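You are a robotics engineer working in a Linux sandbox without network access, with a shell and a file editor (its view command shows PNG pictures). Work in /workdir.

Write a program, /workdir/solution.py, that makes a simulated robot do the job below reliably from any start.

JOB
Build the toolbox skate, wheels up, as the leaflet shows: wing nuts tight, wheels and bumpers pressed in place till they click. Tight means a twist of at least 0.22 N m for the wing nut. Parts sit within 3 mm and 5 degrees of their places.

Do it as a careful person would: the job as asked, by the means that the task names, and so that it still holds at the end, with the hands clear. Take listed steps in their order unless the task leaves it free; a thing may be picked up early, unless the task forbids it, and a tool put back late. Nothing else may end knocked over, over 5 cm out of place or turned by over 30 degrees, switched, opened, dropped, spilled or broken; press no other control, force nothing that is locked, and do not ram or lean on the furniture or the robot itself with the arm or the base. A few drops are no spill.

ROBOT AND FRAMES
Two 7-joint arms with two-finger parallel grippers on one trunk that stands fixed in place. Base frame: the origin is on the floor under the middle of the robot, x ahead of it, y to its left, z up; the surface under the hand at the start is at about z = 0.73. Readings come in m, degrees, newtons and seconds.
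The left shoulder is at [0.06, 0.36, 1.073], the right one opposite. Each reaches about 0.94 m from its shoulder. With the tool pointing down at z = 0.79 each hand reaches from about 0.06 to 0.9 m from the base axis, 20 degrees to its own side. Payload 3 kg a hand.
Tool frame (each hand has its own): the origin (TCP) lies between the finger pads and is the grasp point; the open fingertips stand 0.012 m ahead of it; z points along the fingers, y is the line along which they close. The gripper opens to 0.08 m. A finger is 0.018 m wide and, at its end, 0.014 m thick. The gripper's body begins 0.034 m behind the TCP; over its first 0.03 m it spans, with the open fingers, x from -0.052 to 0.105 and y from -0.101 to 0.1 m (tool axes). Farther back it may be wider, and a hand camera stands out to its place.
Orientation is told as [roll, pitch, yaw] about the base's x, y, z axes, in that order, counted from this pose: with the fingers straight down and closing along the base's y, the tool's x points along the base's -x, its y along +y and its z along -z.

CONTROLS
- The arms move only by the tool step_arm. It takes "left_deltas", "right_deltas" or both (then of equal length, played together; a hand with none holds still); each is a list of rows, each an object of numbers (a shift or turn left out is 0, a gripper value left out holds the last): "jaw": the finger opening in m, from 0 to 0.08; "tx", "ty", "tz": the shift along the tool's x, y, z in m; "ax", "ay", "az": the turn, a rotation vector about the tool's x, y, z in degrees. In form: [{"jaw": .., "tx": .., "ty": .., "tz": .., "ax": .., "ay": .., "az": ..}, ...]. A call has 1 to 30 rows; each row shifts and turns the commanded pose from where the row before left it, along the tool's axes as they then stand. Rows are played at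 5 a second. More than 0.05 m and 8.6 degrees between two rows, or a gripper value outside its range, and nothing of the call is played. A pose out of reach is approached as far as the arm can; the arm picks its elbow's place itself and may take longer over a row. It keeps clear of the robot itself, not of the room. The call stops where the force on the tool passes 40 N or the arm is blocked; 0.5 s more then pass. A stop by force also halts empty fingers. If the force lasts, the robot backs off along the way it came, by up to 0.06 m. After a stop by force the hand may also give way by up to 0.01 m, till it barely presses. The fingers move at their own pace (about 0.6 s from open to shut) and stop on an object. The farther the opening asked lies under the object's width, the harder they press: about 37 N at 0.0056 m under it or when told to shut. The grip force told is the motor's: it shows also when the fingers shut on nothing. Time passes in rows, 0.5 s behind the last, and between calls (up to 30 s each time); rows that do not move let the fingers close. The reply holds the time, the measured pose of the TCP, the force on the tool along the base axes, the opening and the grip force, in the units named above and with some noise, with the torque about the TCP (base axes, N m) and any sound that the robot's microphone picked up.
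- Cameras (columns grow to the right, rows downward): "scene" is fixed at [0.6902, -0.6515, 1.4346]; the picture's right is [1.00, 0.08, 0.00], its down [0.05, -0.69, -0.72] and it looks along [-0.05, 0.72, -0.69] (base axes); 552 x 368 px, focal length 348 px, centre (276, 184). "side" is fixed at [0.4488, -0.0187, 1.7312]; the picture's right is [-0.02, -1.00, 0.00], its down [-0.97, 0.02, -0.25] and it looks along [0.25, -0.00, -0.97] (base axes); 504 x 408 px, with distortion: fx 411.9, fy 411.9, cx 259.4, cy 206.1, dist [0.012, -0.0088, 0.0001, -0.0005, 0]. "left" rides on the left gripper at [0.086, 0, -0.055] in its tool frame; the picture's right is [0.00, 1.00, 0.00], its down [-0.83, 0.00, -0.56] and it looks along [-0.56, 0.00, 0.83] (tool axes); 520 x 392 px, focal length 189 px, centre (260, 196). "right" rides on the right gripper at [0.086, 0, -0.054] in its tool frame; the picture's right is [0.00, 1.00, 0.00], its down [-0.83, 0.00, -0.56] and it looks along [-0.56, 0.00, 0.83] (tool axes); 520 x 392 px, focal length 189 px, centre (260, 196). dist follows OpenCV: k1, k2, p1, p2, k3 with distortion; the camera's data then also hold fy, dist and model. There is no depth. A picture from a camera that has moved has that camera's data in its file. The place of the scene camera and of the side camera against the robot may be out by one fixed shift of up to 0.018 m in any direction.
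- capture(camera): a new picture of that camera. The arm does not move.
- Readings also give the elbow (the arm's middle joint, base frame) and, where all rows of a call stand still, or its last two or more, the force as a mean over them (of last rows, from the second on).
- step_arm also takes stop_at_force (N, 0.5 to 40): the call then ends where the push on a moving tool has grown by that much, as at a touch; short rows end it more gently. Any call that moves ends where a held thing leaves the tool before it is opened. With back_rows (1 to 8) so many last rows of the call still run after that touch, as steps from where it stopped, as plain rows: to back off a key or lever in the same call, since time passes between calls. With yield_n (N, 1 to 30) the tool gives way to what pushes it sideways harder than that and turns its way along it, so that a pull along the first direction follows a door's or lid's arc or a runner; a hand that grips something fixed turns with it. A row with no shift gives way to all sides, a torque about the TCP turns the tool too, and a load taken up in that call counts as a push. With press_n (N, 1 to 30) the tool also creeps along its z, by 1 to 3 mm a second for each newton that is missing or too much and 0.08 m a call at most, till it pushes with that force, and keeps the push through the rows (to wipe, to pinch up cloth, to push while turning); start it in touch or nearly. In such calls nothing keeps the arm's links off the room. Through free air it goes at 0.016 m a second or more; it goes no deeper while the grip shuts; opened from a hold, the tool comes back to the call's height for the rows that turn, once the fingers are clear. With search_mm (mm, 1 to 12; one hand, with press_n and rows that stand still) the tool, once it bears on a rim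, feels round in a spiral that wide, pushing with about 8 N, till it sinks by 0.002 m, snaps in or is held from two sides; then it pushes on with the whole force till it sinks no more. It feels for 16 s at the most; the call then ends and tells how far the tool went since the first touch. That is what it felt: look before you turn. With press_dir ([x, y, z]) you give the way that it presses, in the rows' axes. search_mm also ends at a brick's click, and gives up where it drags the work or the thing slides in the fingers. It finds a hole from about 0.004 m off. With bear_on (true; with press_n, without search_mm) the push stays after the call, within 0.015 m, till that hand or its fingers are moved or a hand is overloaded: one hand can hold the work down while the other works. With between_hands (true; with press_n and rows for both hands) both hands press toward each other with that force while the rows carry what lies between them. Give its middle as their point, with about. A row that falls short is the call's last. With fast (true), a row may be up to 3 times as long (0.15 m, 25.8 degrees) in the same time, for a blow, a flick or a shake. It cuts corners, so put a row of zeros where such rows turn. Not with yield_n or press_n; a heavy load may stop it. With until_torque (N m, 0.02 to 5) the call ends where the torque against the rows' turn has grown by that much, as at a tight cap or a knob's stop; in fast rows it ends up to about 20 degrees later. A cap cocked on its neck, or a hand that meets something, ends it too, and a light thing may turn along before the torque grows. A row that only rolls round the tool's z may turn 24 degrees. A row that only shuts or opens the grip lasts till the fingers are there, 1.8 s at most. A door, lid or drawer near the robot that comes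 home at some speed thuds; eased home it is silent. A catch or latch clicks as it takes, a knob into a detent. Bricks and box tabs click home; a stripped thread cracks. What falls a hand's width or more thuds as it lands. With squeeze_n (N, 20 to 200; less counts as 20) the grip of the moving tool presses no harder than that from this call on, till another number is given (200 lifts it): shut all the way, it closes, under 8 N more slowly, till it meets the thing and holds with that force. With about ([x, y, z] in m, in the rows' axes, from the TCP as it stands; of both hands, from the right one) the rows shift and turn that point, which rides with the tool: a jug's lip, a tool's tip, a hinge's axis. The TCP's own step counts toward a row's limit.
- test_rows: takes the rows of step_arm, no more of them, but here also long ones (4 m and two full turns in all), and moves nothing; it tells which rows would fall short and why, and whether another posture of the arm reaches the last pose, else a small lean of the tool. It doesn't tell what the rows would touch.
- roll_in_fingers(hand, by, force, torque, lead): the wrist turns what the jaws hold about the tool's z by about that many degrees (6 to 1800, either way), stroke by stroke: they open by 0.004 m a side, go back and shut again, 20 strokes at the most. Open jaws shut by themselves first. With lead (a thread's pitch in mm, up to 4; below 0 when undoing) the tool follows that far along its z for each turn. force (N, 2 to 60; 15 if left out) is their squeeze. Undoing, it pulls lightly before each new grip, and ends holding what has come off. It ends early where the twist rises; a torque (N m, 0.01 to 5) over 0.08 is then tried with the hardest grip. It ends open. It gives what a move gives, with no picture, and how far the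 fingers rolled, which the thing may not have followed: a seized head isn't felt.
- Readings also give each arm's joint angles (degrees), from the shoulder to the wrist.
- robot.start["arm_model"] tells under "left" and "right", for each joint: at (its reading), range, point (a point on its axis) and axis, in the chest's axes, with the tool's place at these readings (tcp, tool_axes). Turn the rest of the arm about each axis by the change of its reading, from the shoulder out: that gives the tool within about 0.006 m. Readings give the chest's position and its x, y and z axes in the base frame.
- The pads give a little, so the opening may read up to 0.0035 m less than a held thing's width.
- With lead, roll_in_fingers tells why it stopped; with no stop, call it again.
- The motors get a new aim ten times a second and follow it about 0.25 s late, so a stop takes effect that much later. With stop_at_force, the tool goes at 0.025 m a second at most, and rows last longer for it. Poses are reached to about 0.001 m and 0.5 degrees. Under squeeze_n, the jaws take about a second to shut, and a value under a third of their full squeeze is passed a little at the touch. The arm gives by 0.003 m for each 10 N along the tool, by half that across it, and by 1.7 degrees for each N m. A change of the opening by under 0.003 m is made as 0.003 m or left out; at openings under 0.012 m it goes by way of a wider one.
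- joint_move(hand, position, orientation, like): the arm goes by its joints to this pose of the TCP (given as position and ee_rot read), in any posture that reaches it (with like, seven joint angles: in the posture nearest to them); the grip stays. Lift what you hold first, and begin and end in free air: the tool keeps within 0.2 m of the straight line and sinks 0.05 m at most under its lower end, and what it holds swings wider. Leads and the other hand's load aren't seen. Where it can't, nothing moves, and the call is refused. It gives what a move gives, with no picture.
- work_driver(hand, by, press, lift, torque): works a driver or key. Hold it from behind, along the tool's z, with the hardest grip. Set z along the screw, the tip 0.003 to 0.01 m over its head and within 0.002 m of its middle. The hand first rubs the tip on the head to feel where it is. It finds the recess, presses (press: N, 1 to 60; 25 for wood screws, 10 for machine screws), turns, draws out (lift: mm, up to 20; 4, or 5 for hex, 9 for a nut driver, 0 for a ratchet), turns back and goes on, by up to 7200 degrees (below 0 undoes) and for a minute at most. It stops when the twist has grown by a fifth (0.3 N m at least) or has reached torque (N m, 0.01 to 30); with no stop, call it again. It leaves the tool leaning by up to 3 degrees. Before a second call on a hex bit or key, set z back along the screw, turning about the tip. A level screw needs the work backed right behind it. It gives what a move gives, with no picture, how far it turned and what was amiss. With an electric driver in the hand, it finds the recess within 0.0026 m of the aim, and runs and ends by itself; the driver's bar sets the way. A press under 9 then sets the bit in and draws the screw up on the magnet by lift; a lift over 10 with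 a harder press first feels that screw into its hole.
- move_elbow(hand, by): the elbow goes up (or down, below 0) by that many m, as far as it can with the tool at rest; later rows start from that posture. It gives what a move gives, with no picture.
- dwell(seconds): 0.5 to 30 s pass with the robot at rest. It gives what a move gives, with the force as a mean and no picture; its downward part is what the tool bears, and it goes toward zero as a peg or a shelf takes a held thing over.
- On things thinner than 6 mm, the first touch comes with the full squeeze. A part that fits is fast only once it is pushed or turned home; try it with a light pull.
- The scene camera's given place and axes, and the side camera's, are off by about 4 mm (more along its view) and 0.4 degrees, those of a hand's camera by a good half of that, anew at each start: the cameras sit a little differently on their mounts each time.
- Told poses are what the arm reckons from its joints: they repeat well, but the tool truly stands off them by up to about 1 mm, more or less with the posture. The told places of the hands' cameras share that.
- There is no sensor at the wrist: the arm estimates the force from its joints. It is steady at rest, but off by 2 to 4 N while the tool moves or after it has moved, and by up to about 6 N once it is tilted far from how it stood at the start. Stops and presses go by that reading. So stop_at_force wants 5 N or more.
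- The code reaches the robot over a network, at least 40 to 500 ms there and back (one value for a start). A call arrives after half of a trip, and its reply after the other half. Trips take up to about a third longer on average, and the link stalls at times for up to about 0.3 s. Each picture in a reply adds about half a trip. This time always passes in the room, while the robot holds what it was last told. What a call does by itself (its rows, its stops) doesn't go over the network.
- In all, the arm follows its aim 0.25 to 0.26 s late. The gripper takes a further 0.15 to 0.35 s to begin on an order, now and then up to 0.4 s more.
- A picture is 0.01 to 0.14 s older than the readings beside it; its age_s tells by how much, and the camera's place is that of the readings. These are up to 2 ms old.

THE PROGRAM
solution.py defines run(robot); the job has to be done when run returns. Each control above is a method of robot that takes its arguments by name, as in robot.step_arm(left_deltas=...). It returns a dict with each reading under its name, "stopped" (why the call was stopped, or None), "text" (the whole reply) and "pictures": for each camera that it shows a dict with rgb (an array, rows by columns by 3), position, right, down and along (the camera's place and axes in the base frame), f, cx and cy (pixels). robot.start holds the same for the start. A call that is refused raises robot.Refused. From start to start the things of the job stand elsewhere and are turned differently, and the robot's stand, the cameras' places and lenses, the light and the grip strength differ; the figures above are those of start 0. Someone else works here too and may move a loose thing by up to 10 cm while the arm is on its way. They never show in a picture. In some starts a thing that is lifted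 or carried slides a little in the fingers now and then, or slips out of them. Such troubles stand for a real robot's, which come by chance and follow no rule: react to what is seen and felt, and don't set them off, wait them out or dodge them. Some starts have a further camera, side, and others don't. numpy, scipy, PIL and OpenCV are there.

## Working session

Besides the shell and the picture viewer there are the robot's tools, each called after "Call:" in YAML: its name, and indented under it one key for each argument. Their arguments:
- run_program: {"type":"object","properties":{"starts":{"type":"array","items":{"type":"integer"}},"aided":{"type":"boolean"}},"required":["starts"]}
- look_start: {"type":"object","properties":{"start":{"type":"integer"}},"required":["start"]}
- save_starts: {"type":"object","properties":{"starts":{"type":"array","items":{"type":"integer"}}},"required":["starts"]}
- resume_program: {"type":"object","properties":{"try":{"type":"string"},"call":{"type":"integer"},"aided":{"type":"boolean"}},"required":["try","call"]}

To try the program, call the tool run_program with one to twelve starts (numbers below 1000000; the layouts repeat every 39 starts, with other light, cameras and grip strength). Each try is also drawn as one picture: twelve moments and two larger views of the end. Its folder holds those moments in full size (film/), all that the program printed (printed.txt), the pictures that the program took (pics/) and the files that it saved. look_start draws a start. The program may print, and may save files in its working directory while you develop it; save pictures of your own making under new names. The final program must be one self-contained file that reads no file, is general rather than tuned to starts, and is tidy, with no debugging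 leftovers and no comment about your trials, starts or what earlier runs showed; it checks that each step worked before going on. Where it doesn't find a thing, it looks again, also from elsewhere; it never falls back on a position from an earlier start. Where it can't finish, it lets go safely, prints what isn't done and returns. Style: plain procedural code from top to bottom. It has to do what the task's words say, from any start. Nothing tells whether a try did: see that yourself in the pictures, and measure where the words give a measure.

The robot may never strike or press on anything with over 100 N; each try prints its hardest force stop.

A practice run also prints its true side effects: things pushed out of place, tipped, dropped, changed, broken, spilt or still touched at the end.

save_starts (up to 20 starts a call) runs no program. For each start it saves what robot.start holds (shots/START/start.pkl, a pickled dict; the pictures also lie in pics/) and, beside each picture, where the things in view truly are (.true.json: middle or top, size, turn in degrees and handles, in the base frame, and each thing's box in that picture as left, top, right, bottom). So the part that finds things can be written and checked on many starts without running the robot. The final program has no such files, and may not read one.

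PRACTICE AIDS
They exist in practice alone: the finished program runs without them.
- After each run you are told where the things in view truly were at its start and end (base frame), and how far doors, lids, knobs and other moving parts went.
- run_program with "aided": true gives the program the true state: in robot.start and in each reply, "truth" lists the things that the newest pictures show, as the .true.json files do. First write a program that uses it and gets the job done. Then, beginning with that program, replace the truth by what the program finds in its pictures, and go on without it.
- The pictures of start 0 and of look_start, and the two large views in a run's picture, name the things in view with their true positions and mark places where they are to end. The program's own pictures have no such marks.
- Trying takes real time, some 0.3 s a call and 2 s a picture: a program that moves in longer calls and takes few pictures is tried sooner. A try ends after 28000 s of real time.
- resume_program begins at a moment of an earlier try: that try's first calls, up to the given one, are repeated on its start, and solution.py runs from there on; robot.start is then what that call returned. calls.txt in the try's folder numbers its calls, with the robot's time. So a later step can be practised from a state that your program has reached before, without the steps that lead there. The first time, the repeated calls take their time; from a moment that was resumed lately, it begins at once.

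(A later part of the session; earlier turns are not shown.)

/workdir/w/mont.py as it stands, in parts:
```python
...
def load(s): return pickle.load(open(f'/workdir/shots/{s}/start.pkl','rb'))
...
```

View /workdir/w/m.png

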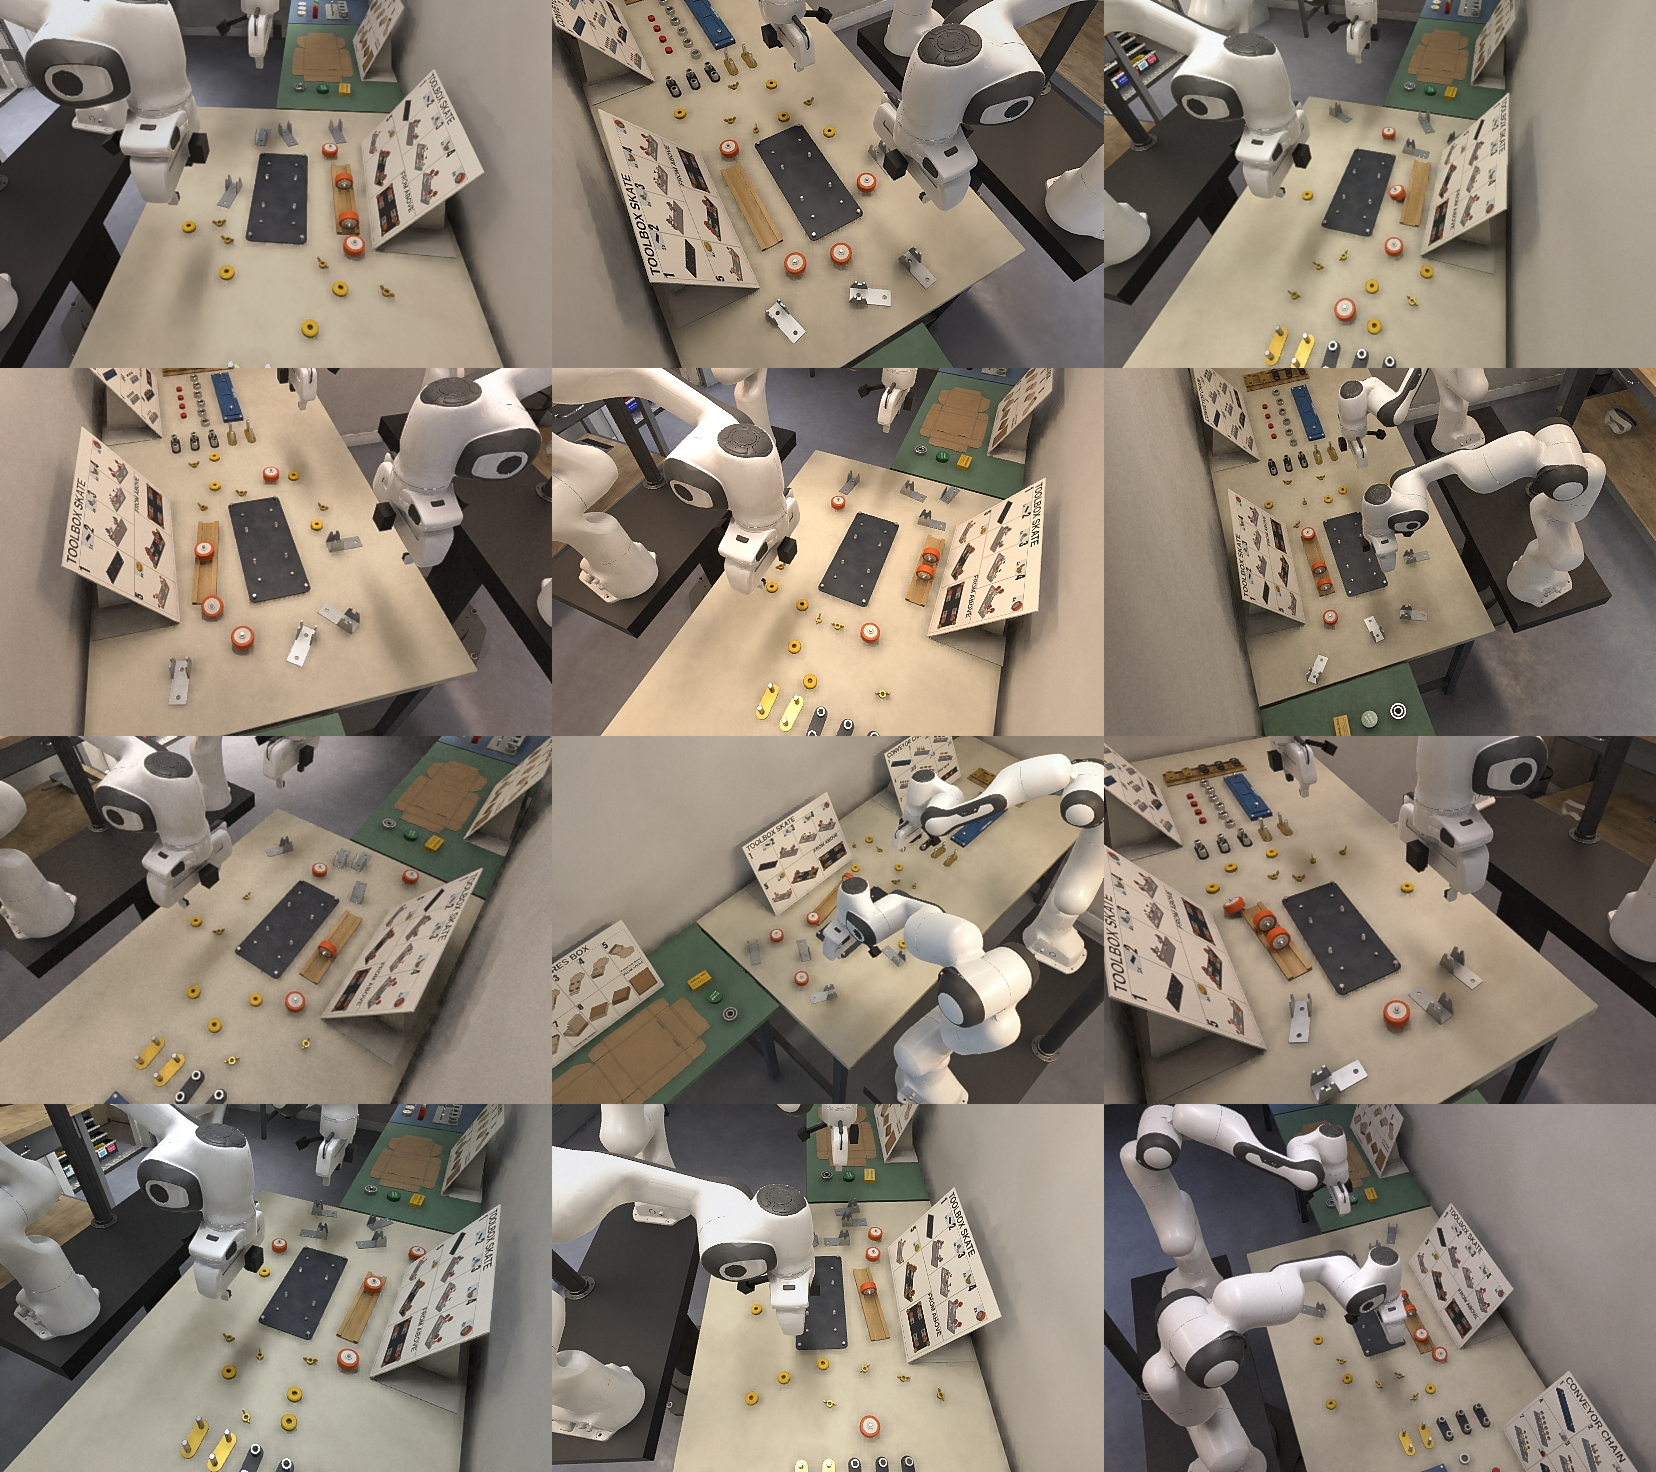

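```bash
cd /workdir; cat > w/t.py <<'E'
import json,glob,pickle,numpy as np
for s in range(39):
    T={}
    for f in glob.glob(f'shots/{s}/pics/*.true.json'):
        for t in json.load(open(f))['things']:
            T[(t['name'],tuple(t['centre']))]=t
    d=pickle.load(open(f'shots/{s}/start.pkl','rb'))
    names={}
    for (n,c),t in T.items(): names.setdefault(n,[]).append(t)
    print(s,list(d['pictures']),d['left_position'],d['right_position'],d['chest position'],{n:len(v) for n,v in names.items()})
    for n,v in names.items():
        print('    ',n,[(*t['centre'],int(t['yaw']),t['tilt']) for t in v], set(tuple(t['size']) for t in v))
E
python3 w/t.py | cut -c1-260
```

```text
0 ['scene', 'right', 'left', 'side'] [0.5827, 0.2349, 1.0401] [0.4929, -0.2192, 1.021] [0.0, 0.0, 1.073] {'wheel fork': 4, 'wing nut': 4, 'skate wheel': 4, 'corner bumper': 4}
     wheel fork [(0.817, 0.33, 0.751, 14, 0), (0.508, 0.025, 0.751, -15, 0), (0.571, 0.301, 0.751, 173, 0), (0.653, 0.303, 0.751, 26, 0)] {(0.036, 0.092, 0.043)}
     wing nut [(0.529, -0.132, 0.739, -15, 0), (0.891, -0.244, 0.739, 138, 0), (0.499, -0.08, 0.739, -167, 0), (0.756, -0.184, 0.739, 133, 0)] {(0.036, 0.017, 0.019)}
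     skate wheel [(0.786, 0.222, 0.75, 73, 90), (0.819, 0.072, 0.76, -89, 4), (0.829, -0.137, 0.75, -110, 90), (0.821, -0.068, 0.76, -89, 4)] {(0.04, 0.05, 0.05)}
     corner bumper [(0.728, -0.335, 0.737, -17, 0), (0.425, -0.099, 0.737, 170, 0), (0.543, -0.222, 0.737, 166, 0), (0.793, -0.243, 0.737, -131, 0)] {(0.034, 0.034, 0.014)}
1 ['scene', 'right', 'left', 'side'] [0.515, 0.2053, 1.0403] [0.5352, -0.2247, 0.9978] [0.0, -0.0001, 1.0731] {'wheel fork': 4, 'wing nut': 4, 'skate wheel': 4, 'corner bumper': 4}
     wheel fork [(0.808, 0.243, 0.751, -165, 0), (0.49, 0.289, 0.751, -172, 0), (0.387, -0.007, 0.751, -180, 0), (0.619, 0.287, 0.751, -125, 0)] {(0.036, 0.092, 0.043)}
     wing nut [(0.642, -0.271, 0.739, -120, 0), (0.692, -0.34, 0.739, 166, 0), (0.462, -0.289, 0.739, -174, 0), (0.63, -0.46, 0.739, 179, 0)] {(0.036, 0.017, 0.019)}
     skate wheel [(0.628, 0.174, 0.75, 85, 90), (0.731, 0.143, 0.75, -174, 90), (0.472, 0.04, 0.75, -134, 90), (0.735, -0.237, 0.75, 83, 90)] {(0.04, 0.05, 0.05)}
     corner bumper [(0.466, -0.16, 0.737, -116, 0), (0.809, -0.436, 0.737, -48, 0), (0.526, -0.41, 0.737, 116, 0), (0.552, -0.275, 0.737, -50, 0)] {(0.034, 0.034, 0.014)}
2 ['scene', 'right', 'left', 'side'] [0.5718, 0.3026, 1.019] [0.5649, -0.238, 1.0119] [-0.0001, -0.0002, 1.073] {'wheel fork': 4, 'wing nut': 4, 'skate wheel': 4, 'corner bumper': 4}
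     wheel fork [(0.92, 0.296, 0.751, 143, 0), (0.46, 0.327, 0.751, 65, 0), (0.781, 0.194, 0.751, 84, 0), (0.792, 0.352, 0.751, 29, 0)] {(0.036, 0.092, 0.043)}
     wing nut [(0.611, -0.297, 0.739, 164, 0), (0.583, -0.385, 0.739, -9, 0), (0.864, -0.33, 0.739, -30, 0), (0.665, -0.254, 0.739, 71, 0)] {(0.036, 0.017, 0.019)}
     skate wheel [(0.758, -0.014, 0.749, 173, 64), (0.67, 0.251, 0.75, -113, 90), (0.79, -0.201, 0.75, -115, 90), (0.716, -0.393, 0.75, -162, 90)] {(0.04, 0.05, 0.05)}
     corner bumper [(0.491, -0.082, 0.737, -169, 0), (0.791, -0.408, 0.737, -13, 0), (0.761, -0.318, 0.737, 112, 0), (0.887, -0.245, 0.737, 99, 0)] {(0.034, 0.034, 0.014)}
3 ['scene', 'right', 'left', 'side'] [0.5015, 0.24, 0.9903] [0.5426, -0.2887, 0.9826] [0.0001, 0.0, 1.0732] {'wheel fork': 4, 'wing nut': 4, 'skate wheel': 4, 'corner bumper': 4}
     wheel fork [(0.492, 0.036, 0.751, -91, 0), (0.581, 0.242, 0.751, 39, 0), (0.947, 0.308, 0.751, 167, 0), (0.681, 0.289, 0.751, 143, 0)] {(0.036, 0.092, 0.043)}
     wing nut [(0.839, -0.184, 0.739, 137, 0), (0.506, -0.104, 0.739, -49, 0), (0.843, -0.38, 0.739, -176, 0), (0.722, -0.217, 0.739, 156, 0)] {(0.036, 0.017, 0.019)}
     skate wheel [(0.805, 0.25, 0.75, 2, 90), (0.857, 0.155, 0.749, 79, 113), (0.855, -0.007, 0.756, -1, 90), (0.621, -0.265, 0.75, -19, 90)] {(0.04, 0.05, 0.05)}
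     corner bumper [(0.545, -0.042, 0.737, 36, 0), (0.776, -0.404, 0.737, 90, 0), (0.794, -0.265, 0.737, 18, 0), (0.552, -0.255, 0.737, -169, 0)] {(0.034, 0.034, 0.014)}
4 ['scene', 'right', 'left', 'side'] [0.6065, 0.2847, 1.0222] [0.5419, -0.3174, 1.0247] [0.0, -0.0, 1.073] {'wheel fork': 4, 'wing nut': 4, 'skate wheel': 4, 'corner bumper': 4}
     wheel fork [(0.846, 0.377, 0.751, 163, 0), (0.495, 0.275, 0.751, -9, 0), (0.816, 0.211, 0.751, 94, 0), (0.723, 0.324, 0.751, 79, 0)] {(0.036, 0.092, 0.043)}
     wing nut [(0.614, -0.264, 0.739, 98, 0), (0.438, -0.15, 0.739, -123, 0), (0.831, -0.379, 0.739, -158, 0), (0.668, -0.262, 0.739, -171, 0)] {(0.036, 0.017, 0.019)}
     skate wheel [(0.497, 0.159, 0.75, 46, 90), (0.842, 0.054, 0.76, -91, 4), (0.841, -0.016, 0.76, -91, 4), (0.755, -0.251, 0.75, -23, 90)] {(0.04, 0.05, 0.05)}
     corner bumper [(0.589, -0.358, 0.737, 133, 0), (0.662, -0.421, 0.737, -63, 0), (0.449, -0.225, 0.737, 174, 0), (0.554, -0.242, 0.737, 101, 0)] {(0.034, 0.034, 0.014)}
5 ['scene', 'right', 'left', 'side'] [0.5609, 0.2156, 0.9913] [0.5144, -0.1779, 0.9986] [0.0001, 0.0001, 1.0731] {'wheel fork': 4, 'wing nut': 4, 'skate wheel': 4, 'corner bumper': 4}
     wheel fork [(0.387, 0.131, 0.751, -94, 0), (0.477, 0.342, 0.751, -114, 0), (0.619, 0.349, 0.751, 7, 0), (0.833, 0.423, 0.751, -38, 0)] {(0.036, 0.092, 0.043)}
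     wing nut [(0.62, -0.335, 0.739, 173, 0), (0.765, -0.141, 0.739, -146, 0), (0.752, -0.354, 0.739, 162, 0), (0.712, -0.236, 0.739, 80, 0)] {(0.036, 0.017, 0.019)}
     skate wheel [(0.734, 0.149, 0.76, -89, 4), (0.734, 0.079, 0.76, -89, 4), (0.735, -0.075, 0.756, 123, 90), (0.747, 0.27, 0.75, -47, 90)] {(0.04, 0.05, 0.05)}
     corner bumper [(0.387, -0.215, 0.737, -1, 0), (0.555, -0.246, 0.737, -134, 0), (0.846, -0.267, 0.737, 22, 0), (0.621, -0.222, 0.737, -152, 0)] {(0.034, 0.034, 0.014)}
6 ['scene', 'right', 'left', 'side'] [0.4988, 0.2352, 1.0623] [0.5302, -0.1596, 0.9976] [0.0001, 0.0, 1.073] {'wheel fork': 4, 'wing nut': 4, 'skate wheel': 4, 'corner bumper': 4}
     wheel fork [(0.629, 0.38, 0.751, -168, 0), (0.748, 0.275, 0.751, -166, 0), (0.433, 0.284, 0.751, -32, 0), (0.692, 0.404, 0.751, -179, 0)] {(0.036, 0.092, 0.043)}
     wing nut [(0.755, -0.353, 0.739, -127, 0), (0.477, 0.047, 0.739, -95, 0), (0.87, -0.223, 0.739, 91, 0), (0.495, -0.103, 0.739, -129, 0)] {(0.036, 0.017, 0.019)}
     skate wheel [(0.605, 0.269, 0.75, -43, 90), (0.857, 0.415, 0.75, 137, 90), (0.782, 0.015, 0.76, -89, 4), (0.794, -0.157, 0.75, 88, 90)] {(0.04, 0.05, 0.05)}
     corner bumper [(0.669, -0.315, 0.737, -143, 0), (0.567, -0.282, 0.737, -1, 0), (0.708, -0.205, 0.737, 131, 0), (0.418, -0.115, 0.737, 50, 0)] {(0.034, 0.034, 0.014)}
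7 ['scene', 'right', 'left', 'side'] [0.4332, 0.2824, 0.9974] [0.5771, -0.1811, 1.0063] [0.0001, 0.0, 1.0729] {'wheel fork': 4, 'wing nut': 4, 'skate wheel': 4, 'corner bumper': 4}
     wheel fork [(0.405, 0.072, 0.751, 85, 0), (0.469, 0.363, 0.751, 152, 0), (0.651, 0.282, 0.751, 60, 0), (0.765, 0.417, 0.751, -124, 0)] {(0.036, 0.092, 0.043)}
     wing nut [(0.876, -0.227, 0.739, -40, 0), (0.556, -0.23, 0.739, 104, 0), (0.623, -0.198, 0.739, 51, 0), (0.786, -0.284, 0.739, 180, 0)] {(0.036, 0.017, 0.019)}
     skate wheel [(0.563, 0.374, 0.75, 1, 90), (0.716, 0.17, 0.756, -152, 90), (0.757, 0.315, 0.75, -61, 90), (0.754, -0.06, 0.76, -80, 4)] {(0.04, 0.05, 0.05)}
     corner bumper [(0.41, 0.011, 0.737, -120, 0), (0.665, -0.265, 0.737, -152, 0), (0.856, -0.298, 0.737, 135, 0), (0.786, -0.137, 0.737, -80, 0)] {(0.034, 0.034, 0.014)}
8 ['scene', 'right', 'left', 'side'] [0.5264, 0.1764, 0.967] [0.6009, -0.2869, 0.9703] [0.0, 0.0001, 1.073] {'wheel fork': 4, 'wing nut': 4, 'skate wheel': 4, 'corner bumper': 4}
     wheel fork [(0.47, 0.229, 0.751, -170, 0), (0.572, 0.263, 0.751, 10, 0), (0.808, 0.173, 0.751, 153, 0), (0.795, 0.316, 0.751, -89, 0)] {(0.036, 0.092, 0.043)}
     wing nut [(0.491, -0.291, 0.739, -152, 0), (0.582, -0.295, 0.739, -105, 0), (0.646, -0.238, 0.739, -28, 0), (0.702, -0.279, 0.739, 12, 0)] {(0.036, 0.017, 0.019)}
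     skate wheel [(0.648, 0.26, 0.75, 134, 90), (0.775, -0.027, 0.76, -84, 4), (0.782, -0.097, 0.76, -84, 4), (0.827, -0.199, 0.749, -64, 72)] {(0.04, 0.05, 0.05)}
     corner bumper [(0.856, -0.308, 0.737, 64, 0), (0.42, -0.061, 0.737, -172, 0), (0.671, -0.384, 0.737, 1, 0), (0.79, -0.374, 0.737, 67, 0)] {(0.034, 0.034, 0.014)}
9 ['scene', 'right', 'left', 'side'] [0.5758, 0.1997, 0.9846] [0.5296, -0.2612, 0.9728] [-0.0001, -0.0001, 1.0731] {'wheel fork': 4, 'wing nut': 4, 'skate wheel': 4, 'corner bumper': 4}
     wheel fork [(0.526, 0.239, 0.751, -80, 0), (0.517, 0.373, 0.751, 103, 0), (0.717, 0.386, 0.751, 142, 0), (0.714, 0.265, 0.751, -59, 0)] {(0.036, 0.092, 0.043)}
     wing nut [(0.615, -0.42, 0.739, -38, 0), (0.574, -0.27, 0.739, 117, 0), (0.69, -0.234, 0.739, 14, 0), (0.48, -0.256, 0.739, -3, 0)] {(0.036, 0.017, 0.019)}
     skate wheel [(0.453, 0.117, 0.75, 32, 90), (0.858, 0.253, 0.75, -37, 90), (0.771, -0.203, 0.75, 54, 90), (0.766, 0.057, 0.756, -122, 90)] {(0.04, 0.05, 0.05)}
     corner bumper [(0.528, -0.34, 0.737, 153, 0), (0.457, -0.003, 0.737, 37, 0), (0.701, -0.393, 0.737, 8, 0), (0.688, -0.33, 0.737, 100, 0)] {(0.034, 0.034, 0.014)}
10 ['scene', 'right', 'left', 'side'] [0.6553, 0.2187, 1.0505] [0.5429, -0.2391, 1.0176] [0.0, 0.0001, 1.073] {'wheel fork': 4, 'wing nut': 4, 'skate wheel': 4, 'corner bumper': 4}
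     wheel fork [(0.555, 0.196, 0.751, -146, 0), (0.704, 0.332, 0.751, -79, 0), (0.659, 0.178, 0.751, -89, 0), (0.728, 0.27, 0.751, 92, 0)] {(0.036, 0.092, 0.043)}
     wing nut [(0.612, -0.382, 0.739, 164, 0), (0.905, -0.37, 0.739, -80, 0), (0.712, -0.292, 0.739, -144, 0), (0.814, -0.321, 0.739, 174, 0)] {(0.036, 0.017, 0.019)}
     skate wheel [(0.795, 0.195, 0.75, -165, 90), (0.745, -0.043, 0.76, -82, 4), (0.776, 0.102, 0.75, -45, 90), (0.708, -0.444, 0.75, 100, 90)] {(0.04, 0.05, 0.05)}
     corner bumper [(0.598, -0.274, 0.737, 13, 0), (0.408, -0.362, 0.737, 30, 0), (0.49, -0.309, 0.737, 151, 0), (0.399, -0.093, 0.737, -146, 0)] {(0.034, 0.034, 0.014)}
11 ['scene', 'right', 'left', 'side'] [0.569, 0.2758, 1.0677] [0.5514, -0.2102, 1.0425] [-0.0001, -0.0001, 1.0731] {'wheel fork': 4, 'wing nut': 4, 'skate wheel': 4, 'corner bumper': 4}
     wheel fork [(0.407, 0.119, 0.751, -126, 0), (0.588, 0.281, 0.751, -93, 0), (0.725, 0.297, 0.751, 12, 0), (0.81, 0.373, 0.751, -28, 0)] {(0.036, 0.092, 0.043)}
     wing nut [(0.528, -0.242, 0.739, 112, 0), (0.603, -0.233, 0.739, -46, 0), (0.44, -0.116, 0.739, 145, 0), (0.619, -0.321, 0.739, 21, 0)] {(0.036, 0.017, 0.019)}
     skate wheel [(0.723, 0.053, 0.76, -88, 4), (0.725, -0.017, 0.76, -88, 4), (0.726, -0.125, 0.756, -146, 90), (0.756, -0.211, 0.749, -86, 64)] {(0.04, 0.05, 0.05)}
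     corner bumper [(0.39, -0.009, 0.737, -81, 0), (0.678, -0.312, 0.737, -99, 0), (0.439, -0.184, 0.737, -166, 0), (0.362, -0.252, 0.737, -34, 0)] {(0.034, 0.034, 0.014)}
12 ['scene', 'right', 'left', 'side'] [0.6235, 0.2889, 0.9888] [0.6196, -0.2035, 1.047] [-0.0001, -0.0001, 1.0731] {'wheel fork': 4, 'wing nut': 4, 'skate wheel': 4, 'corner bumper': 4}
     wheel fork [(0.528, 0.193, 0.751, 1, 0), (0.574, 0.309, 0.751, -142, 0), (0.742, 0.297, 0.751, -101, 0), (0.873, 0.332, 0.751, 145, 0)] {(0.036, 0.092, 0.043)}
     wing nut [(0.657, -0.264, 0.739, -135, 0), (0.504, 0.022, 0.739, -52, 0), (0.775, -0.21, 0.739, 4, 0), (0.71, -0.218, 0.739, -170, 0)] {(0.036, 0.017, 0.019)}
     skate wheel [(0.776, 0.128, 0.76, -84, 4), (0.789, 0.213, 0.75, 162, 90), (0.827, -0.334, 0.75, 121, 90), (0.585, -0.256, 0.75, 146, 90)] {(0.04, 0.05, 0.05)}
     corner bumper [(0.76, -0.159, 0.737, -178, 0), (0.853, -0.261, 0.737, 73, 0), (0.461, -0.1, 0.737, -96, 0), (0.618, -0.346, 0.737, 179, 0)] {(0.034, 0.034, 0.014)}
13 ['scene', 'right', 'left', 'side'] [0.4831, 0.26, 1.0467] [0.517, -0.1321, 0.9685] [0.0004, 0.0001, 1.073] {'wheel fork': 4, 'wing nut': 4, 'skate wheel': 4, 'corner bumper': 4}
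     wheel fork [(0.718, 0.402, 0.751, 93, 0), (0.461, 0.291, 0.751, -91, 0), (0.579, 0.33, 0.751, -17, 0), (0.464, 0.405, 0.751, 44, 0)] {(0.036, 0.092, 0.043)}
     wing nut [(0.452, 0.082, 0.739, -101, 0), (0.53, -0.239, 0.739, 61, 0), (0.451, -0.164, 0.739, -97, 0), (0.582, -0.333, 0.739, 41, 0)] {(0.036, 0.017, 0.019)}
     skate wheel [(0.731, 0.243, 0.75, 158, 90), (0.712, 0.048, 0.749, -179, 94), (0.751, -0.145, 0.75, 1, 90), (0.451, -0.083, 0.75, -11, 90)] {(0.04, 0.05, 0.05)}
     corner bumper [(0.605, -0.201, 0.737, 32, 0), (0.722, -0.264, 0.737, -4, 0), (0.68, -0.366, 0.737, -116, 0), (0.835, -0.211, 0.737, 109, 0)] {(0.034, 0.034, 0.014)}
14 ['scene', 'right', 'left', 'side'] [0.5158, 0.2231, 1.015] [0.6123, -0.2766, 1.0176] [-0.0, 0.0001, 1.0729] {'wheel fork': 4, 'wing nut': 4, 'skate wheel': 4, 'corner bumper': 4}
     wheel fork [(0.627, 0.272, 0.751, 105, 0), (0.573, 0.355, 0.751, 99, 0), (0.865, 0.319, 0.751, 176, 0), (0.742, 0.334, 0.751, -134, 0)] {(0.036, 0.092, 0.043)}
     wing nut [(0.833, -0.259, 0.739, -129, 0), (0.673, -0.359, 0.739, -37, 0), (0.536, -0.369, 0.739, 2, 0), (0.539, -0.213, 0.739, -34, 0)] {(0.036, 0.017, 0.019)}
     skate wheel [(0.769, 0.085, 0.76, -89, 4), (0.794, 0.193, 0.75, 97, 90), (0.742, -0.268, 0.75, -152, 90), (0.924, -0.285, 0.75, -81, 90)] {(0.04, 0.05, 0.05)}
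     corner bumper [(0.49, -0.084, 0.737, -5, 0), (0.743, -0.369, 0.737, 36, 0), (0.812, -0.202, 0.737, 6, 0), (0.461, -0.335, 0.737, 56, 0)] {(0.034, 0.034, 0.014)}
15 ['scene', 'right', 'left', 'side'] [0.6768, 0.1403, 1.0169] [0.4947, -0.3043, 0.9977] [-0.0002, -0.0, 1.073] {'wheel fork': 4, 'wing nut': 4, 'skate wheel': 4, 'corner bumper': 4}
     wheel fork [(0.394, 0.083, 0.751, 84, 0), (0.602, 0.196, 0.751, 105, 0), (0.802, 0.24, 0.751, 80, 0), (0.663, 0.281, 0.751, -57, 0)] {(0.036, 0.092, 0.043)}
     wing nut [(0.48, 0.015, 0.739, 132, 0), (0.537, -0.321, 0.739, -41, 0), (0.869, -0.319, 0.739, -23, 0), (0.81, -0.467, 0.739, -24, 0)] {(0.036, 0.017, 0.019)}
     skate wheel [(0.724, 0.163, 0.75, -110, 90), (0.741, -0.278, 0.75, -104, 90), (0.706, -0.046, 0.749, -172, 116), (0.705, -0.369, 0.75, -54, 90)] {(0.04, 0.05, 0.05)}
     corner bumper [(0.65, -0.298, 0.737, 20, 0), (0.416, -0.201, 0.737, -170, 0), (0.383, -0.362, 0.737, 119, 0), (0.475, -0.283, 0.737, 70, 0)] {(0.034, 0.034, 0.014)}
16 ['scene', 'right', 'left', 'side'] [0.5365, 0.2801, 1.0163] [0.6447, -0.1734, 0.9924] [0.0002, 0.0, 1.0731] {'wheel fork': 4, 'wing nut': 4, 'skate wheel': 4, 'corner bumper': 4}
     wheel fork [(0.571, 0.384, 0.751, -106, 0), (0.461, 0.334, 0.751, 25, 0), (0.714, 0.366, 0.751, -59, 0), (0.759, 0.495, 0.751, 80, 0)] {(0.036, 0.092, 0.043)}
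     wing nut [(0.589, -0.101, 0.739, -97, 0), (0.742, -0.218, 0.739, -158, 0), (0.8, -0.093, 0.739, -148, 0), (0.704, 0.123, 0.739, 90, 0)] {(0.036, 0.017, 0.019)}
     skate wheel [(0.854, 0.424, 0.75, -103, 90), (0.677, -0.088, 0.75, -32, 90), (0.765, 0.15, 0.756, 31, 90), (0.414, 0.016, 0.75, -104, 90)] {(0.04, 0.05, 0.05)}
     corner bumper [(0.616, -0.165, 0.737, 52, 0), (0.678, -0.243, 0.737, -63, 0), (0.846, -0.231, 0.737, 164, 0), (0.489, -0.232, 0.737, 59, 0)] {(0.034, 0.034, 0.014)}
17 ['scene', 'right', 'left', 'side'] [0.5802, 0.367, 0.9789] [0.6635, -0.1075, 1.0379] [0.0001, -0.0, 1.073] {'wheel fork': 4, 'wing nut': 4, 'skate wheel': 4, 'corner bumper': 4}
     wheel fork [(0.582, 0.5, 0.751, 107, 0), (0.412, 0.129, 0.751, 8, 0), (0.707, 0.324, 0.751, 166, 0), (0.845, 0.402, 0.751, -98, 0)] {(0.036, 0.092, 0.043)}
     wing nut [(0.622, -0.152, 0.739, -13, 0), (0.703, -0.157, 0.739, 93, 0), (0.498, 0.043, 0.739, 90, 0), (0.453, -0.302, 0.739, -59, 0)] {(0.036, 0.017, 0.019)}
     skate wheel [(0.464, 0.365, 0.75, -105, 90), (0.76, 0.117, 0.76, -91, 4), (0.837, -0.261, 0.75, -94, 90), (0.779, -0.079, 0.749, -94, 116)] {(0.04, 0.05, 0.05)}
< truncated lines 91-108 >
...0.058, 0.751, -55, 0), (0.89, 0.217, 0.751, 89, 0)] {(0.036, 0.092, 0.043)}
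     wing nut [(0.436, -0.384, 0.739, 141, 0), (0.513, -0.559, 0.739, -83, 0), (0.379, -0.359, 0.739, 3, 0), (0.515, -0.415, 0.739, 145, 0)] {(0.036, 0.017, 0.019)}
     skate wheel [(0.741, -0.125, 0.756, -145, 90), (0.428, -0.135, 0.75, 161, 90), (0.592, -0.437, 0.75, -42, 90), (0.701, -0.377, 0.75, -93, 90)] {(0.04, 0.05, 0.05)}
     corner bumper [(0.431, -0.237, 0.737, -96, 0), (0.715, -0.524, 0.737, -141, 0), (0.61, -0.533, 0.737, 22, 0), (0.767, -0.309, 0.737, 3, 0)] {(0.034, 0.034, 0.014)}
22 ['scene', 'right', 'left', 'side'] [0.6569, 0.1829, 1.0073] [0.5191, -0.2664, 1.0267] [0.0, -0.0001, 1.0729] {'wheel fork': 4, 'wing nut': 4, 'skate wheel': 4, 'corner bumper': 4}
     wheel fork [(0.826, 0.306, 0.751, 173, 0), (0.472, 0.25, 0.751, -154, 0), (0.743, 0.369, 0.751, 15, 0), (0.699, 0.232, 0.751, 155, 0)] {(0.036, 0.092, 0.043)}
     wing nut [(0.71, -0.172, 0.739, -138, 0), (0.626, -0.234, 0.739, -7, 0), (0.785, -0.16, 0.739, 42, 0), (0.729, -0.401, 0.739, -135, 0)] {(0.036, 0.017, 0.019)}
     skate wheel [(0.601, 0.211, 0.75, -144, 90), (0.738, 0.054, 0.76, -84, 4), (0.431, 0.016, 0.75, 96, 90), (0.695, -0.279, 0.75, -50, 90)] {(0.04, 0.05, 0.05)}
     corner bumper [(0.5, -0.375, 0.737, 92, 0), (0.53, -0.288, 0.737, 6, 0), (0.835, -0.294, 0.737, -24, 0), (0.858, -0.377, 0.737, -65, 0)] {(0.034, 0.034, 0.014)}
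23 ['scene', 'right', 'left', 'side'] [0.5582, 0.4006, 1.0675] [0.4058, -0.0611, 1.0596] [0.0, -0.0, 1.073] {'wheel fork': 4, 'wing nut': 4, 'skate wheel': 4, 'corner bumper': 4}
     wheel fork [(0.75, 0.369, 0.751, -86, 0), (0.68, 0.521, 0.751, -96, 0), (0.917, 0.439, 0.751, -129, 0), (0.793, 0.525, 0.751, 100, 0)] {(0.036, 0.092, 0.043)}
     wing nut [(0.74, -0.241, 0.739, 29, 0), (0.501, -0.171, 0.739, 2, 0), (0.656, -0.065, 0.739, 178, 0), (0.857, -0.257, 0.739, 119, 0)] {(0.036, 0.017, 0.019)}
     skate wheel [(0.553, 0.236, 0.75, 120, 90), (0.807, 0.195, 0.749, 176, 116), (0.846, 0.31, 0.75, 40, 90), (0.84, -0.048, 0.75, 92, 90)] {(0.04, 0.05, 0.05)}
     corner bumper [(0.576, 0.038, 0.737, -106, 0), (0.531, -0.059, 0.737, 99, 0), (0.673, -0.204, 0.737, -60, 0), (0.9, -0.197, 0.737, -78, 0)] {(0.034, 0.034, 0.014)}
24 ['scene', 'right', 'left', 'side'] [0.6223, 0.1778, 0.9753] [0.4962, -0.2795, 0.9777] [-0.0001, 0.0, 1.0732] {'wheel fork': 4, 'wing nut': 4, 'skate wheel': 4, 'corner bumper': 4}
     wheel fork [(0.578, 0.316, 0.751, 64, 0), (0.509, 0.227, 0.751, -67, 0), (0.768, 0.205, 0.751, 40, 0), (0.39, -0.031, 0.751, -140, 0)] {(0.036, 0.092, 0.043)}
     wing nut [(0.707, -0.244, 0.739, -47, 0), (0.522, -0.33, 0.739, 74, 0), (0.919, -0.29, 0.739, -123, 0), (0.41, -0.277, 0.739, 0, 0)] {(0.036, 0.017, 0.019)}
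     skate wheel [(0.732, 0.049, 0.76, -86, 4), (0.737, -0.021, 0.76, -86, 4), (0.742, -0.091, 0.76, -86, 4), (0.424, -0.142, 0.75, -155, 90)] {(0.04, 0.05, 0.05)}
     corner bumper [(0.636, -0.311, 0.737, 150, 0), (0.467, -0.325, 0.737, -82, 0), (0.775, -0.294, 0.737, 26, 0), (0.696, -0.409, 0.737, 172, 0)] {(0.034, 0.034, 0.014)}
25 ['scene', 'right', 'left', 'side'] [0.5778, 0.1628, 1.0128] [0.4943, -0.3809, 1.0639] [0.0001, -0.0002, 1.073] {'wheel fork': 4, 'wing nut': 4, 'skate wheel': 4, 'corner bumper': 4}
     wheel fork [(0.694, 0.31, 0.751, -170, 0), (0.592, 0.287, 0.751, 96, 0), (0.743, 0.108, 0.751, 87, 0), (0.718, 0.202, 0.751, 69, 0)] {(0.036, 0.092, 0.043)}
     wing nut [(0.499, -0.295, 0.739, -115, 0), (0.447, -0.191, 0.739, 7, 0), (0.661, -0.273, 0.739, 173, 0), (0.378, -0.406, 0.739, -141, 0)] {(0.036, 0.017, 0.019)}
     skate wheel [(0.892, 0.253, 0.75, -142, 90), (0.748, -0.399, 0.75, -76, 90), (0.512, 0.194, 0.75, -6, 90), (0.559, -0.384, 0.75, -113, 90)] {(0.04, 0.05, 0.05)}
     corner bumper [(0.781, -0.304, 0.737, -5, 0), (0.851, -0.412, 0.737, -171, 0), (0.66, -0.432, 0.737, -93, 0), (0.416, -0.257, 0.737, -81, 0)] {(0.034, 0.034, 0.014)}
26 ['scene', 'right', 'left', 'side'] [0.5768, 0.2241, 0.9963] [0.6149, -0.308, 1.0671] [-0.0001, 0.0002, 1.0732] {'wheel fork': 4, 'wing nut': 4, 'skate wheel': 4, 'corner bumper': 4}
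     wheel fork [(0.534, 0.231, 0.751, -73, 0), (0.56, 0.334, 0.751, -42, 0), (0.664, 0.402, 0.751, 35, 0), (0.712, 0.258, 0.751, 163, 0)] {(0.036, 0.092, 0.043)}
     wing nut [(0.42, -0.2, 0.739, 3, 0), (0.702, -0.222, 0.739, 90, 0), (0.794, -0.357, 0.739, 62, 0), (0.625, -0.331, 0.739, -126, 0)] {(0.036, 0.017, 0.019)}
     skate wheel [(0.778, 0.152, 0.75, 168, 90), (0.733, 0.02, 0.76, -97, 4), (0.6, -0.246, 0.75, 106, 90), (0.467, -0.034, 0.75, 23, 90)] {(0.04, 0.05, 0.05)}
     corner bumper [(0.682, -0.357, 0.737, -136, 0), (0.817, -0.254, 0.737, -112, 0), (0.469, -0.435, 0.737, -116, 0), (0.501, -0.249, 0.737, 125, 0)] {(0.034, 0.034, 0.014)}
27 ['scene', 'right', 'left', 'side'] [0.6168, 0.1212, 1.0068] [0.4847, -0.3311, 0.9846] [-0.0001, -0.0001, 1.073] {'wheel fork': 4, 'wing nut': 4, 'skate wheel': 4, 'corner bumper': 4}
     wheel fork [(0.461, 0.066, 0.751, -92, 0), (0.507, 0.213, 0.751, 45, 0), (0.725, 0.181, 0.751, 13, 0), (0.599, 0.289, 0.751, 172, 0)] {(0.036, 0.092, 0.043)}
     wing nut [(0.75, -0.299, 0.739, 172, 0), (0.461, -0.42, 0.739, -72, 0), (0.405, -0.237, 0.739, 29, 0), (0.499, -0.265, 0.739, 165, 0)] {(0.036, 0.017, 0.019)}
     skate wheel [(0.865, 0.314, 0.75, 124, 90), (0.65, -0.323, 0.75, 29, 90), (0.496, -0.192, 0.75, 57, 90), (0.802, 0.086, 0.749, 91, 67)] {(0.04, 0.05, 0.05)}
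     corner bumper [(0.791, -0.376, 0.737, -42, 0), (0.927, -0.357, 0.737, 20, 0), (0.619, -0.393, 0.737, 111, 0), (0.882, -0.433, 0.737, -145, 0)] {(0.034, 0.034, 0.014)}
28 ['scene', 'right', 'left', 'side'] [0.5905, 0.3311, 0.9748] [0.5181, -0.1277, 1.0436] [0.0, 0.0001, 1.073] {'wheel fork': 4, 'wing nut': 4, 'skate wheel': 4, 'corner bumper': 4}
     wheel fork [(0.542, 0.447, 0.751, -7, 0), (0.792, 0.457, 0.751, 55, 0), (0.753, 0.343, 0.751, 3, 0), (0.629, 0.386, 0.751, -5, 0)] {(0.036, 0.092, 0.043)}
     wing nut [(0.465, -0.03, 0.739, -133, 0), (0.666, -0.146, 0.739, -50, 0), (0.378, -0.049, 0.739, 63, 0), (0.608, -0.122, 0.739, 60, 0)] {(0.036, 0.017, 0.019)}
     skate wheel [(0.783, 0.19, 0.76, -90, 4), (0.783, 0.12, 0.76, -90, 4), (0.781, -0.063, 0.75, -53, 90), (0.843, -0.204, 0.75, -146, 90)] {(0.04, 0.05, 0.05)}
     corner bumper [(0.599, -0.255, 0.737, 74, 0), (0.689, -0.214, 0.737, -84, 0), (0.324, -0.101, 0.737, 160, 0), (0.652, -0.314, 0.737, 108, 0)] {(0.034, 0.034, 0.014)}
29 ['scene', 'right', 'left', 'side'] [0.5657, 0.3564, 1.0689] [0.5171, -0.0979, 0.973] [-0.0, -0.0001, 1.0731] {'wheel fork': 4, 'wing nut': 4, 'skate wheel': 4, 'corner bumper': 4}
     wheel fork [(0.529, 0.375, 0.751, 54, 0), (0.595, 0.483, 0.751, 106, 0), (0.423, 0.22, 0.751, -78, 0), (0.775, 0.402, 0.751, 76, 0)] {(0.036, 0.092, 0.043)}
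     wing nut [(0.854, -0.287, 0.739, 105, 0), (0.608, -0.123, 0.739, -67, 0), (0.775, -0.105, 0.739, -115, 0), (0.721, -0.264, 0.739, 12, 0)] {(0.036, 0.017, 0.019)}
     skate wheel [(0.662, 0.338, 0.75, 99, 90), (0.795, 0.284, 0.75, 114, 90), (0.796, -0.196, 0.75, -132, 90), (0.55, -0.164, 0.75, -142, 90)] {(0.04, 0.05, 0.05)}
     corner bumper [(0.509, -0.05, 0.737, -138, 0), (0.42, -0.118, 0.737, -110, 0), (0.649, -0.195, 0.737, -93, 0), (0.903, -0.255, 0.737, -172, 0)] {(0.034, 0.034, 0.014)}
30 ['scene', 'right', 'left', 'side'] [0.4669, 0.2907, 0.9838] [0.5824, -0.2235, 1.0221] [-0.0, 0.0, 1.073] {'wheel fork': 4, 'wing nut': 4, 'skate wheel': 4, 'corner bumper': 4}
     wheel fork [(0.767, 0.53, 0.751, -179, 0), (0.584, 0.408, 0.751, 163, 0), (0.66, 0.314, 0.751, 97, 0), (0.441, 0.289, 0.751, -129, 0)] {(0.036, 0.092, 0.043)}
     wing nut [(0.632, -0.288, 0.739, -122, 0), (0.504, -0.173, 0.739, -136, 0), (0.526, -0.3, 0.739, -177, 0), (0.507, 0.133, 0.739, -88, 0)] {(0.036, 0.017, 0.019)}
     skate wheel [(0.676, 0.451, 0.75, -67, 90), (0.822, 0.36, 0.75, 73, 90), (0.822, -0.075, 0.749, -112, 64), (0.811, -0.147, 0.75, -113, 90)] {(0.04, 0.05, 0.05)}
     corner bumper [(0.862, -0.306, 0.737, 87, 0), (0.913, -0.213, 0.737, 150, 0), (0.622, -0.163, 0.737, 19, 0), (0.701, -0.168, 0.737, -67, 0)] {(0.034, 0.034, 0.014)}
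31 ['scene', 'right', 'left', 'side'] [0.5796, 0.2406, 1.0107] [0.529, -0.2497, 1.0349] [0.0, 0.0001, 1.0731] {'wheel fork': 4, 'wing nut': 4, 'skate wheel': 4, 'corner bumper': 4}
     wheel fork [(0.736, 0.343, 0.751, 119, 0), (0.513, 0.332, 0.751, -61, 0), (0.45, 0.102, 0.751, 42, 0), (0.862, 0.37, 0.751, 89, 0)] {(0.036, 0.092, 0.043)}
     wing nut [(0.733, -0.181, 0.739, -102, 0), (0.791, -0.362, 0.739, -95, 0), (0.635, -0.344, 0.739, -167, 0), (0.499, -0.187, 0.739, -52, 0)] {(0.036, 0.017, 0.019)}
     skate wheel [(0.829, 0.218, 0.76, -102, 4), (0.828, 0.3, 0.75, 178, 90), (0.835, -0.04, 0.75, -113, 90), (0.82, -0.11, 0.75, 25, 90)] {(0.04, 0.05, 0.05)}
     corner bumper [(0.831, -0.259, 0.737, -110, 0), (0.661, -0.252, 0.737, -14, 0), (0.522, -0.304, 0.737, -57, 0), (0.68, -0.18, 0.737, -69, 0)] {(0.034, 0.034, 0.014)}
32 ['scene', 'right', 'left', 'side'] [0.4995, 0.3265, 1.0692] [0.6634, -0.1639, 1.0638] [-0.0001, 0.0, 1.0729] {'wheel fork': 4, 'wing nut': 4, 'skate wheel': 4, 'corner bumper': 4}
     wheel fork [(0.587, 0.484, 0.751, -147, 0), (0.39, 0.18, 0.751, 51, 0), (0.578, 0.376, 0.751, 84, 0), (0.805, 0.465, 0.751, 9, 0)] {(0.036, 0.092, 0.043)}
     wing nut [(0.765, -0.202, 0.739, -6, 0), (0.63, -0.127, 0.739, -70, 0), (0.492, -0.21, 0.739, 61, 0), (0.338, -0.007, 0.739, -104, 0)] {(0.036, 0.017, 0.019)}
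     skate wheel [(0.7, 0.254, 0.749, 172, 64), (0.772, 0.335, 0.75, 90, 90), (0.745, 0.091, 0.76, -93, 4), (0.733, -0.094, 0.75, -28, 90)] {(0.04, 0.05, 0.05)}
     corner bumper [(0.438, 0.098, 0.737, 42, 0), (0.68, -0.167, 0.737, 92, 0), (0.558, -0.086, 0.737, 0, 0), (0.666, -0.267, 0.737, -86, 0)] {(0.034, 0.034, 0.014)}
33 ['scene', 'right', 'left', 'side'] [0.5314, 0.1963, 0.9642] [0.4787, -0.2175, 1.0132] [-0.0001, -0.0, 1.0727] {'wheel fork': 4, 'wing nut': 4, 'skate wheel': 4, 'corner bumper': 4}
     wheel fork [(0.408, 0.06, 0.751, -144, 0), (0.79, 0.365, 0.751, 73, 0), (0.699, 0.277, 0.751, -6, 0), (0.577, 0.297, 0.751, -114, 0)] {(0.036, 0.092, 0.043)}
     wing nut [(0.421, -0.312, 0.739, 143, 0), (0.672, -0.298, 0.739, 5, 0), (0.611, -0.231, 0.739, 41, 0), (0.496, -0.294, 0.739, 43, 0)] {(0.036, 0.017, 0.019)}
     skate wheel [(0.426, 0.2, 0.75, -96, 90), (0.779, -0.19, 0.75, 81, 90), (0.779, 0.264, 0.75, 137, 90), (0.451, -0.126, 0.75, -166, 90)] {(0.04, 0.05, 0.05)}
     corner bumper [(0.435, -0.049, 0.737, 2, 0), (0.851, -0.302, 0.737, -40, 0), (0.736, -0.384, 0.737, -27, 0), (0.775, -0.307, 0.737, 52, 0)] {(0.034, 0.034, 0.014)}
34 ['scene', 'right', 'left', 'side'] [0.5535, 0.2379, 0.9648] [0.5294, -0.2072, 1.0406] [0.0001, 0.0, 1.073] {'wheel fork': 4, 'wing nut': 4, 'skate wheel': 4, 'corner bumper': 4}
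     wheel fork [(0.518, 0.141, 0.751, 10, 0), (0.545, 0.352, 0.751, -78, 0), (0.883, 0.275, 0.751, 175, 0), (0.715, 0.348, 0.751, 70, 0)] {(0.036, 0.092, 0.043)}
     wing nut [(0.537, -0.413, 0.739, -78, 0), (0.681, -0.425, 0.739, -34, 0), (0.914, -0.337, 0.739, -45, 0), (0.491, -0.34, 0.739, 18, 0)] {(0.036, 0.017, 0.019)}
     skate wheel [(0.672, 0.213, 0.75, 75, 90), (0.75, 0.132, 0.749, -174, 67), (0.76, -0.081, 0.749, -174, 94), (0.803, -0.249, 0.75, -115, 90)] {(0.04, 0.05, 0.05)}
     corner bumper [(0.751, -0.346, 0.737, -114, 0), (0.614, -0.307, 0.737, 17, 0), (0.417, -0.191, 0.737, -74, 0), (0.452, -0.103, 0.737, 57, 0)] {(0.034, 0.034, 0.014)}
35 ['scene', 'right', 'left', 'side'] [0.5731, 0.2104, 0.9911] [0.4775, -0.1907, 1.0597] [0.0002, 0.0001, 1.0731] {'wheel fork': 4, 'wing nut': 4, 'skate wheel': 4, 'corner bumper': 4}
     wheel fork [(0.46, 0.245, 0.751, -149, 0), (0.503, 0.384, 0.751, 54, 0), (0.864, 0.348, 0.751, 31, 0), (0.71, 0.349, 0.751, -48, 0)] {(0.036, 0.092, 0.043)}
     wing nut [(0.672, -0.165, 0.739, 40, 0), (0.672, -0.349, 0.739, 53, 0), (0.911, -0.207, 0.739, -52, 0), (0.401, 0.022, 0.739, -5, 0)] {(0.036, 0.017, 0.019)}
     skate wheel [(0.656, 0.441, 0.75, -62, 90), (0.742, 0.231, 0.75, -94, 90), (0.871, -0.288, 0.75, -56, 90), (0.516, -0.253, 0.75, -133, 90)] {(0.04, 0.05, 0.05)}
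     corner bumper [(0.484, -0.169, 0.737, 0, 0), (0.741, -0.301, 0.737, 56, 0), (0.593, -0.223, 0.737, 157, 0), (0.47, -0.363, 0.737, 83, 0)] {(0.034, 0.034, 0.014)}
36 ['scene', 'right', 'left', 'side'] [0.6457, 0.1231, 0.9665] [0.5395, -0.4022, 0.9965] [-0.0, 0.0001, 1.0728] {'wheel fork': 4, 'wing nut': 4, 'skate wheel': 4, 'corner bumper': 4}
     wheel fork [(0.784, 0.183, 0.751, -96, 0), (0.898, 0.303, 0.751, 82, 0), (0.625, 0.323, 0.751, -142, 0), (0.485, 0.2, 0.751, -179, 0)] {(0.036, 0.092, 0.043)}
     wing nut [(0.48, -0.139, 0.739, -43, 0), (0.489, -0.21, 0.739, 34, 0), (0.762, -0.383, 0.739, -105, 0), (0.521, -0.344, 0.739, -55, 0)] {(0.036, 0.017, 0.019)}
     skate wheel [(0.454, 0.044, 0.75, 16, 90), (0.649, -0.292, 0.75, -140, 90), (0.751, -0.051, 0.749, -173, 64), (0.787, -0.26, 0.75, -37, 90)] {(0.04, 0.05, 0.05)}
     corner bumper [(0.467, -0.028, 0.737, 84, 0), (0.54, -0.418, 0.737, -59, 0), (0.668, -0.414, 0.737, -141, 0), (0.529, -0.285, 0.737, -5, 0)] {(0.034, 0.034, 0.014)}
37 ['scene', 'right', 'left', 'side'] [0.634, 0.1573, 1.0149] [0.6299, -0.2914, 0.9646] [0.0, 0.0001, 1.0731] {'wheel fork': 4, 'wing nut': 4, 'skate wheel': 4, 'corner bumper': 4}
     wheel fork [(0.379, 0.112, 0.751, -49, 0), (0.519, 0.383, 0.751, -98, 0), (0.672, 0.412, 0.751, 96, 0), (0.551, 0.29, 0.751, 106, 0)] {(0.036, 0.092, 0.043)}
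     wing nut [(0.654, -0.189, 0.739, -16, 0), (0.454, -0.055, 0.739, 169, 0), (0.776, -0.23, 0.739, 17, 0), (0.475, -0.116, 0.739, -155, 0)] {(0.036, 0.017, 0.019)}
     skate wheel [(0.842, 0.31, 0.75, 99, 90), (0.424, 0.009, 0.75, -111, 90), (0.668, 0.295, 0.75, -25, 90), (0.732, -0.103, 0.749, -53, 72)] {(0.04, 0.05, 0.05)}
     corner bumper [(0.615, -0.352, 0.737, 118, 0), (0.382, -0.167, 0.737, 40, 0), (0.718, -0.246, 0.737, -20, 0), (0.642, -0.244, 0.737, -60, 0)] {(0.034, 0.034, 0.014)}
38 ['scene', 'right', 'left', 'side'] [0.5362, 0.2068, 0.9737] [0.5795, -0.3554, 1.0199] [0.0, 0.0, 1.0729] {'wheel fork': 4, 'wing nut': 4, 'skate wheel': 4, 'corner bumper': 4}
     wheel fork [(0.405, 0.034, 0.751, -60, 0), (0.733, 0.409, 0.751, 129, 0), (0.788, 0.211, 0.751, -9, 0), (0.921, 0.316, 0.751, 32, 0)] {(0.036, 0.092, 0.043)}
     wing nut [(0.755, -0.332, 0.739, -99, 0), (0.486, -0.224, 0.739, -149, 0), (0.518, -0.008, 0.739, -118, 0), (0.406, -0.216, 0.739, -34, 0)] {(0.036, 0.017, 0.019)}
     skate wheel [(0.697, 0.292, 0.75, -89, 90), (0.798, 0.046, 0.76, -88, 4), (0.877, -0.356, 0.75, 134, 90), (0.84, -0.196, 0.75, 57, 90)] {(0.04, 0.05, 0.05)}
     corner bumper [(0.651, -0.288, 0.737, -24, 0), (0.542, -0.399, 0.737, -95, 0), (0.737, -0.237, 0.737, -50, 0), (0.751, -0.401, 0.737, 127, 0)] {(0.034, 0.034, 0.014)}
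```

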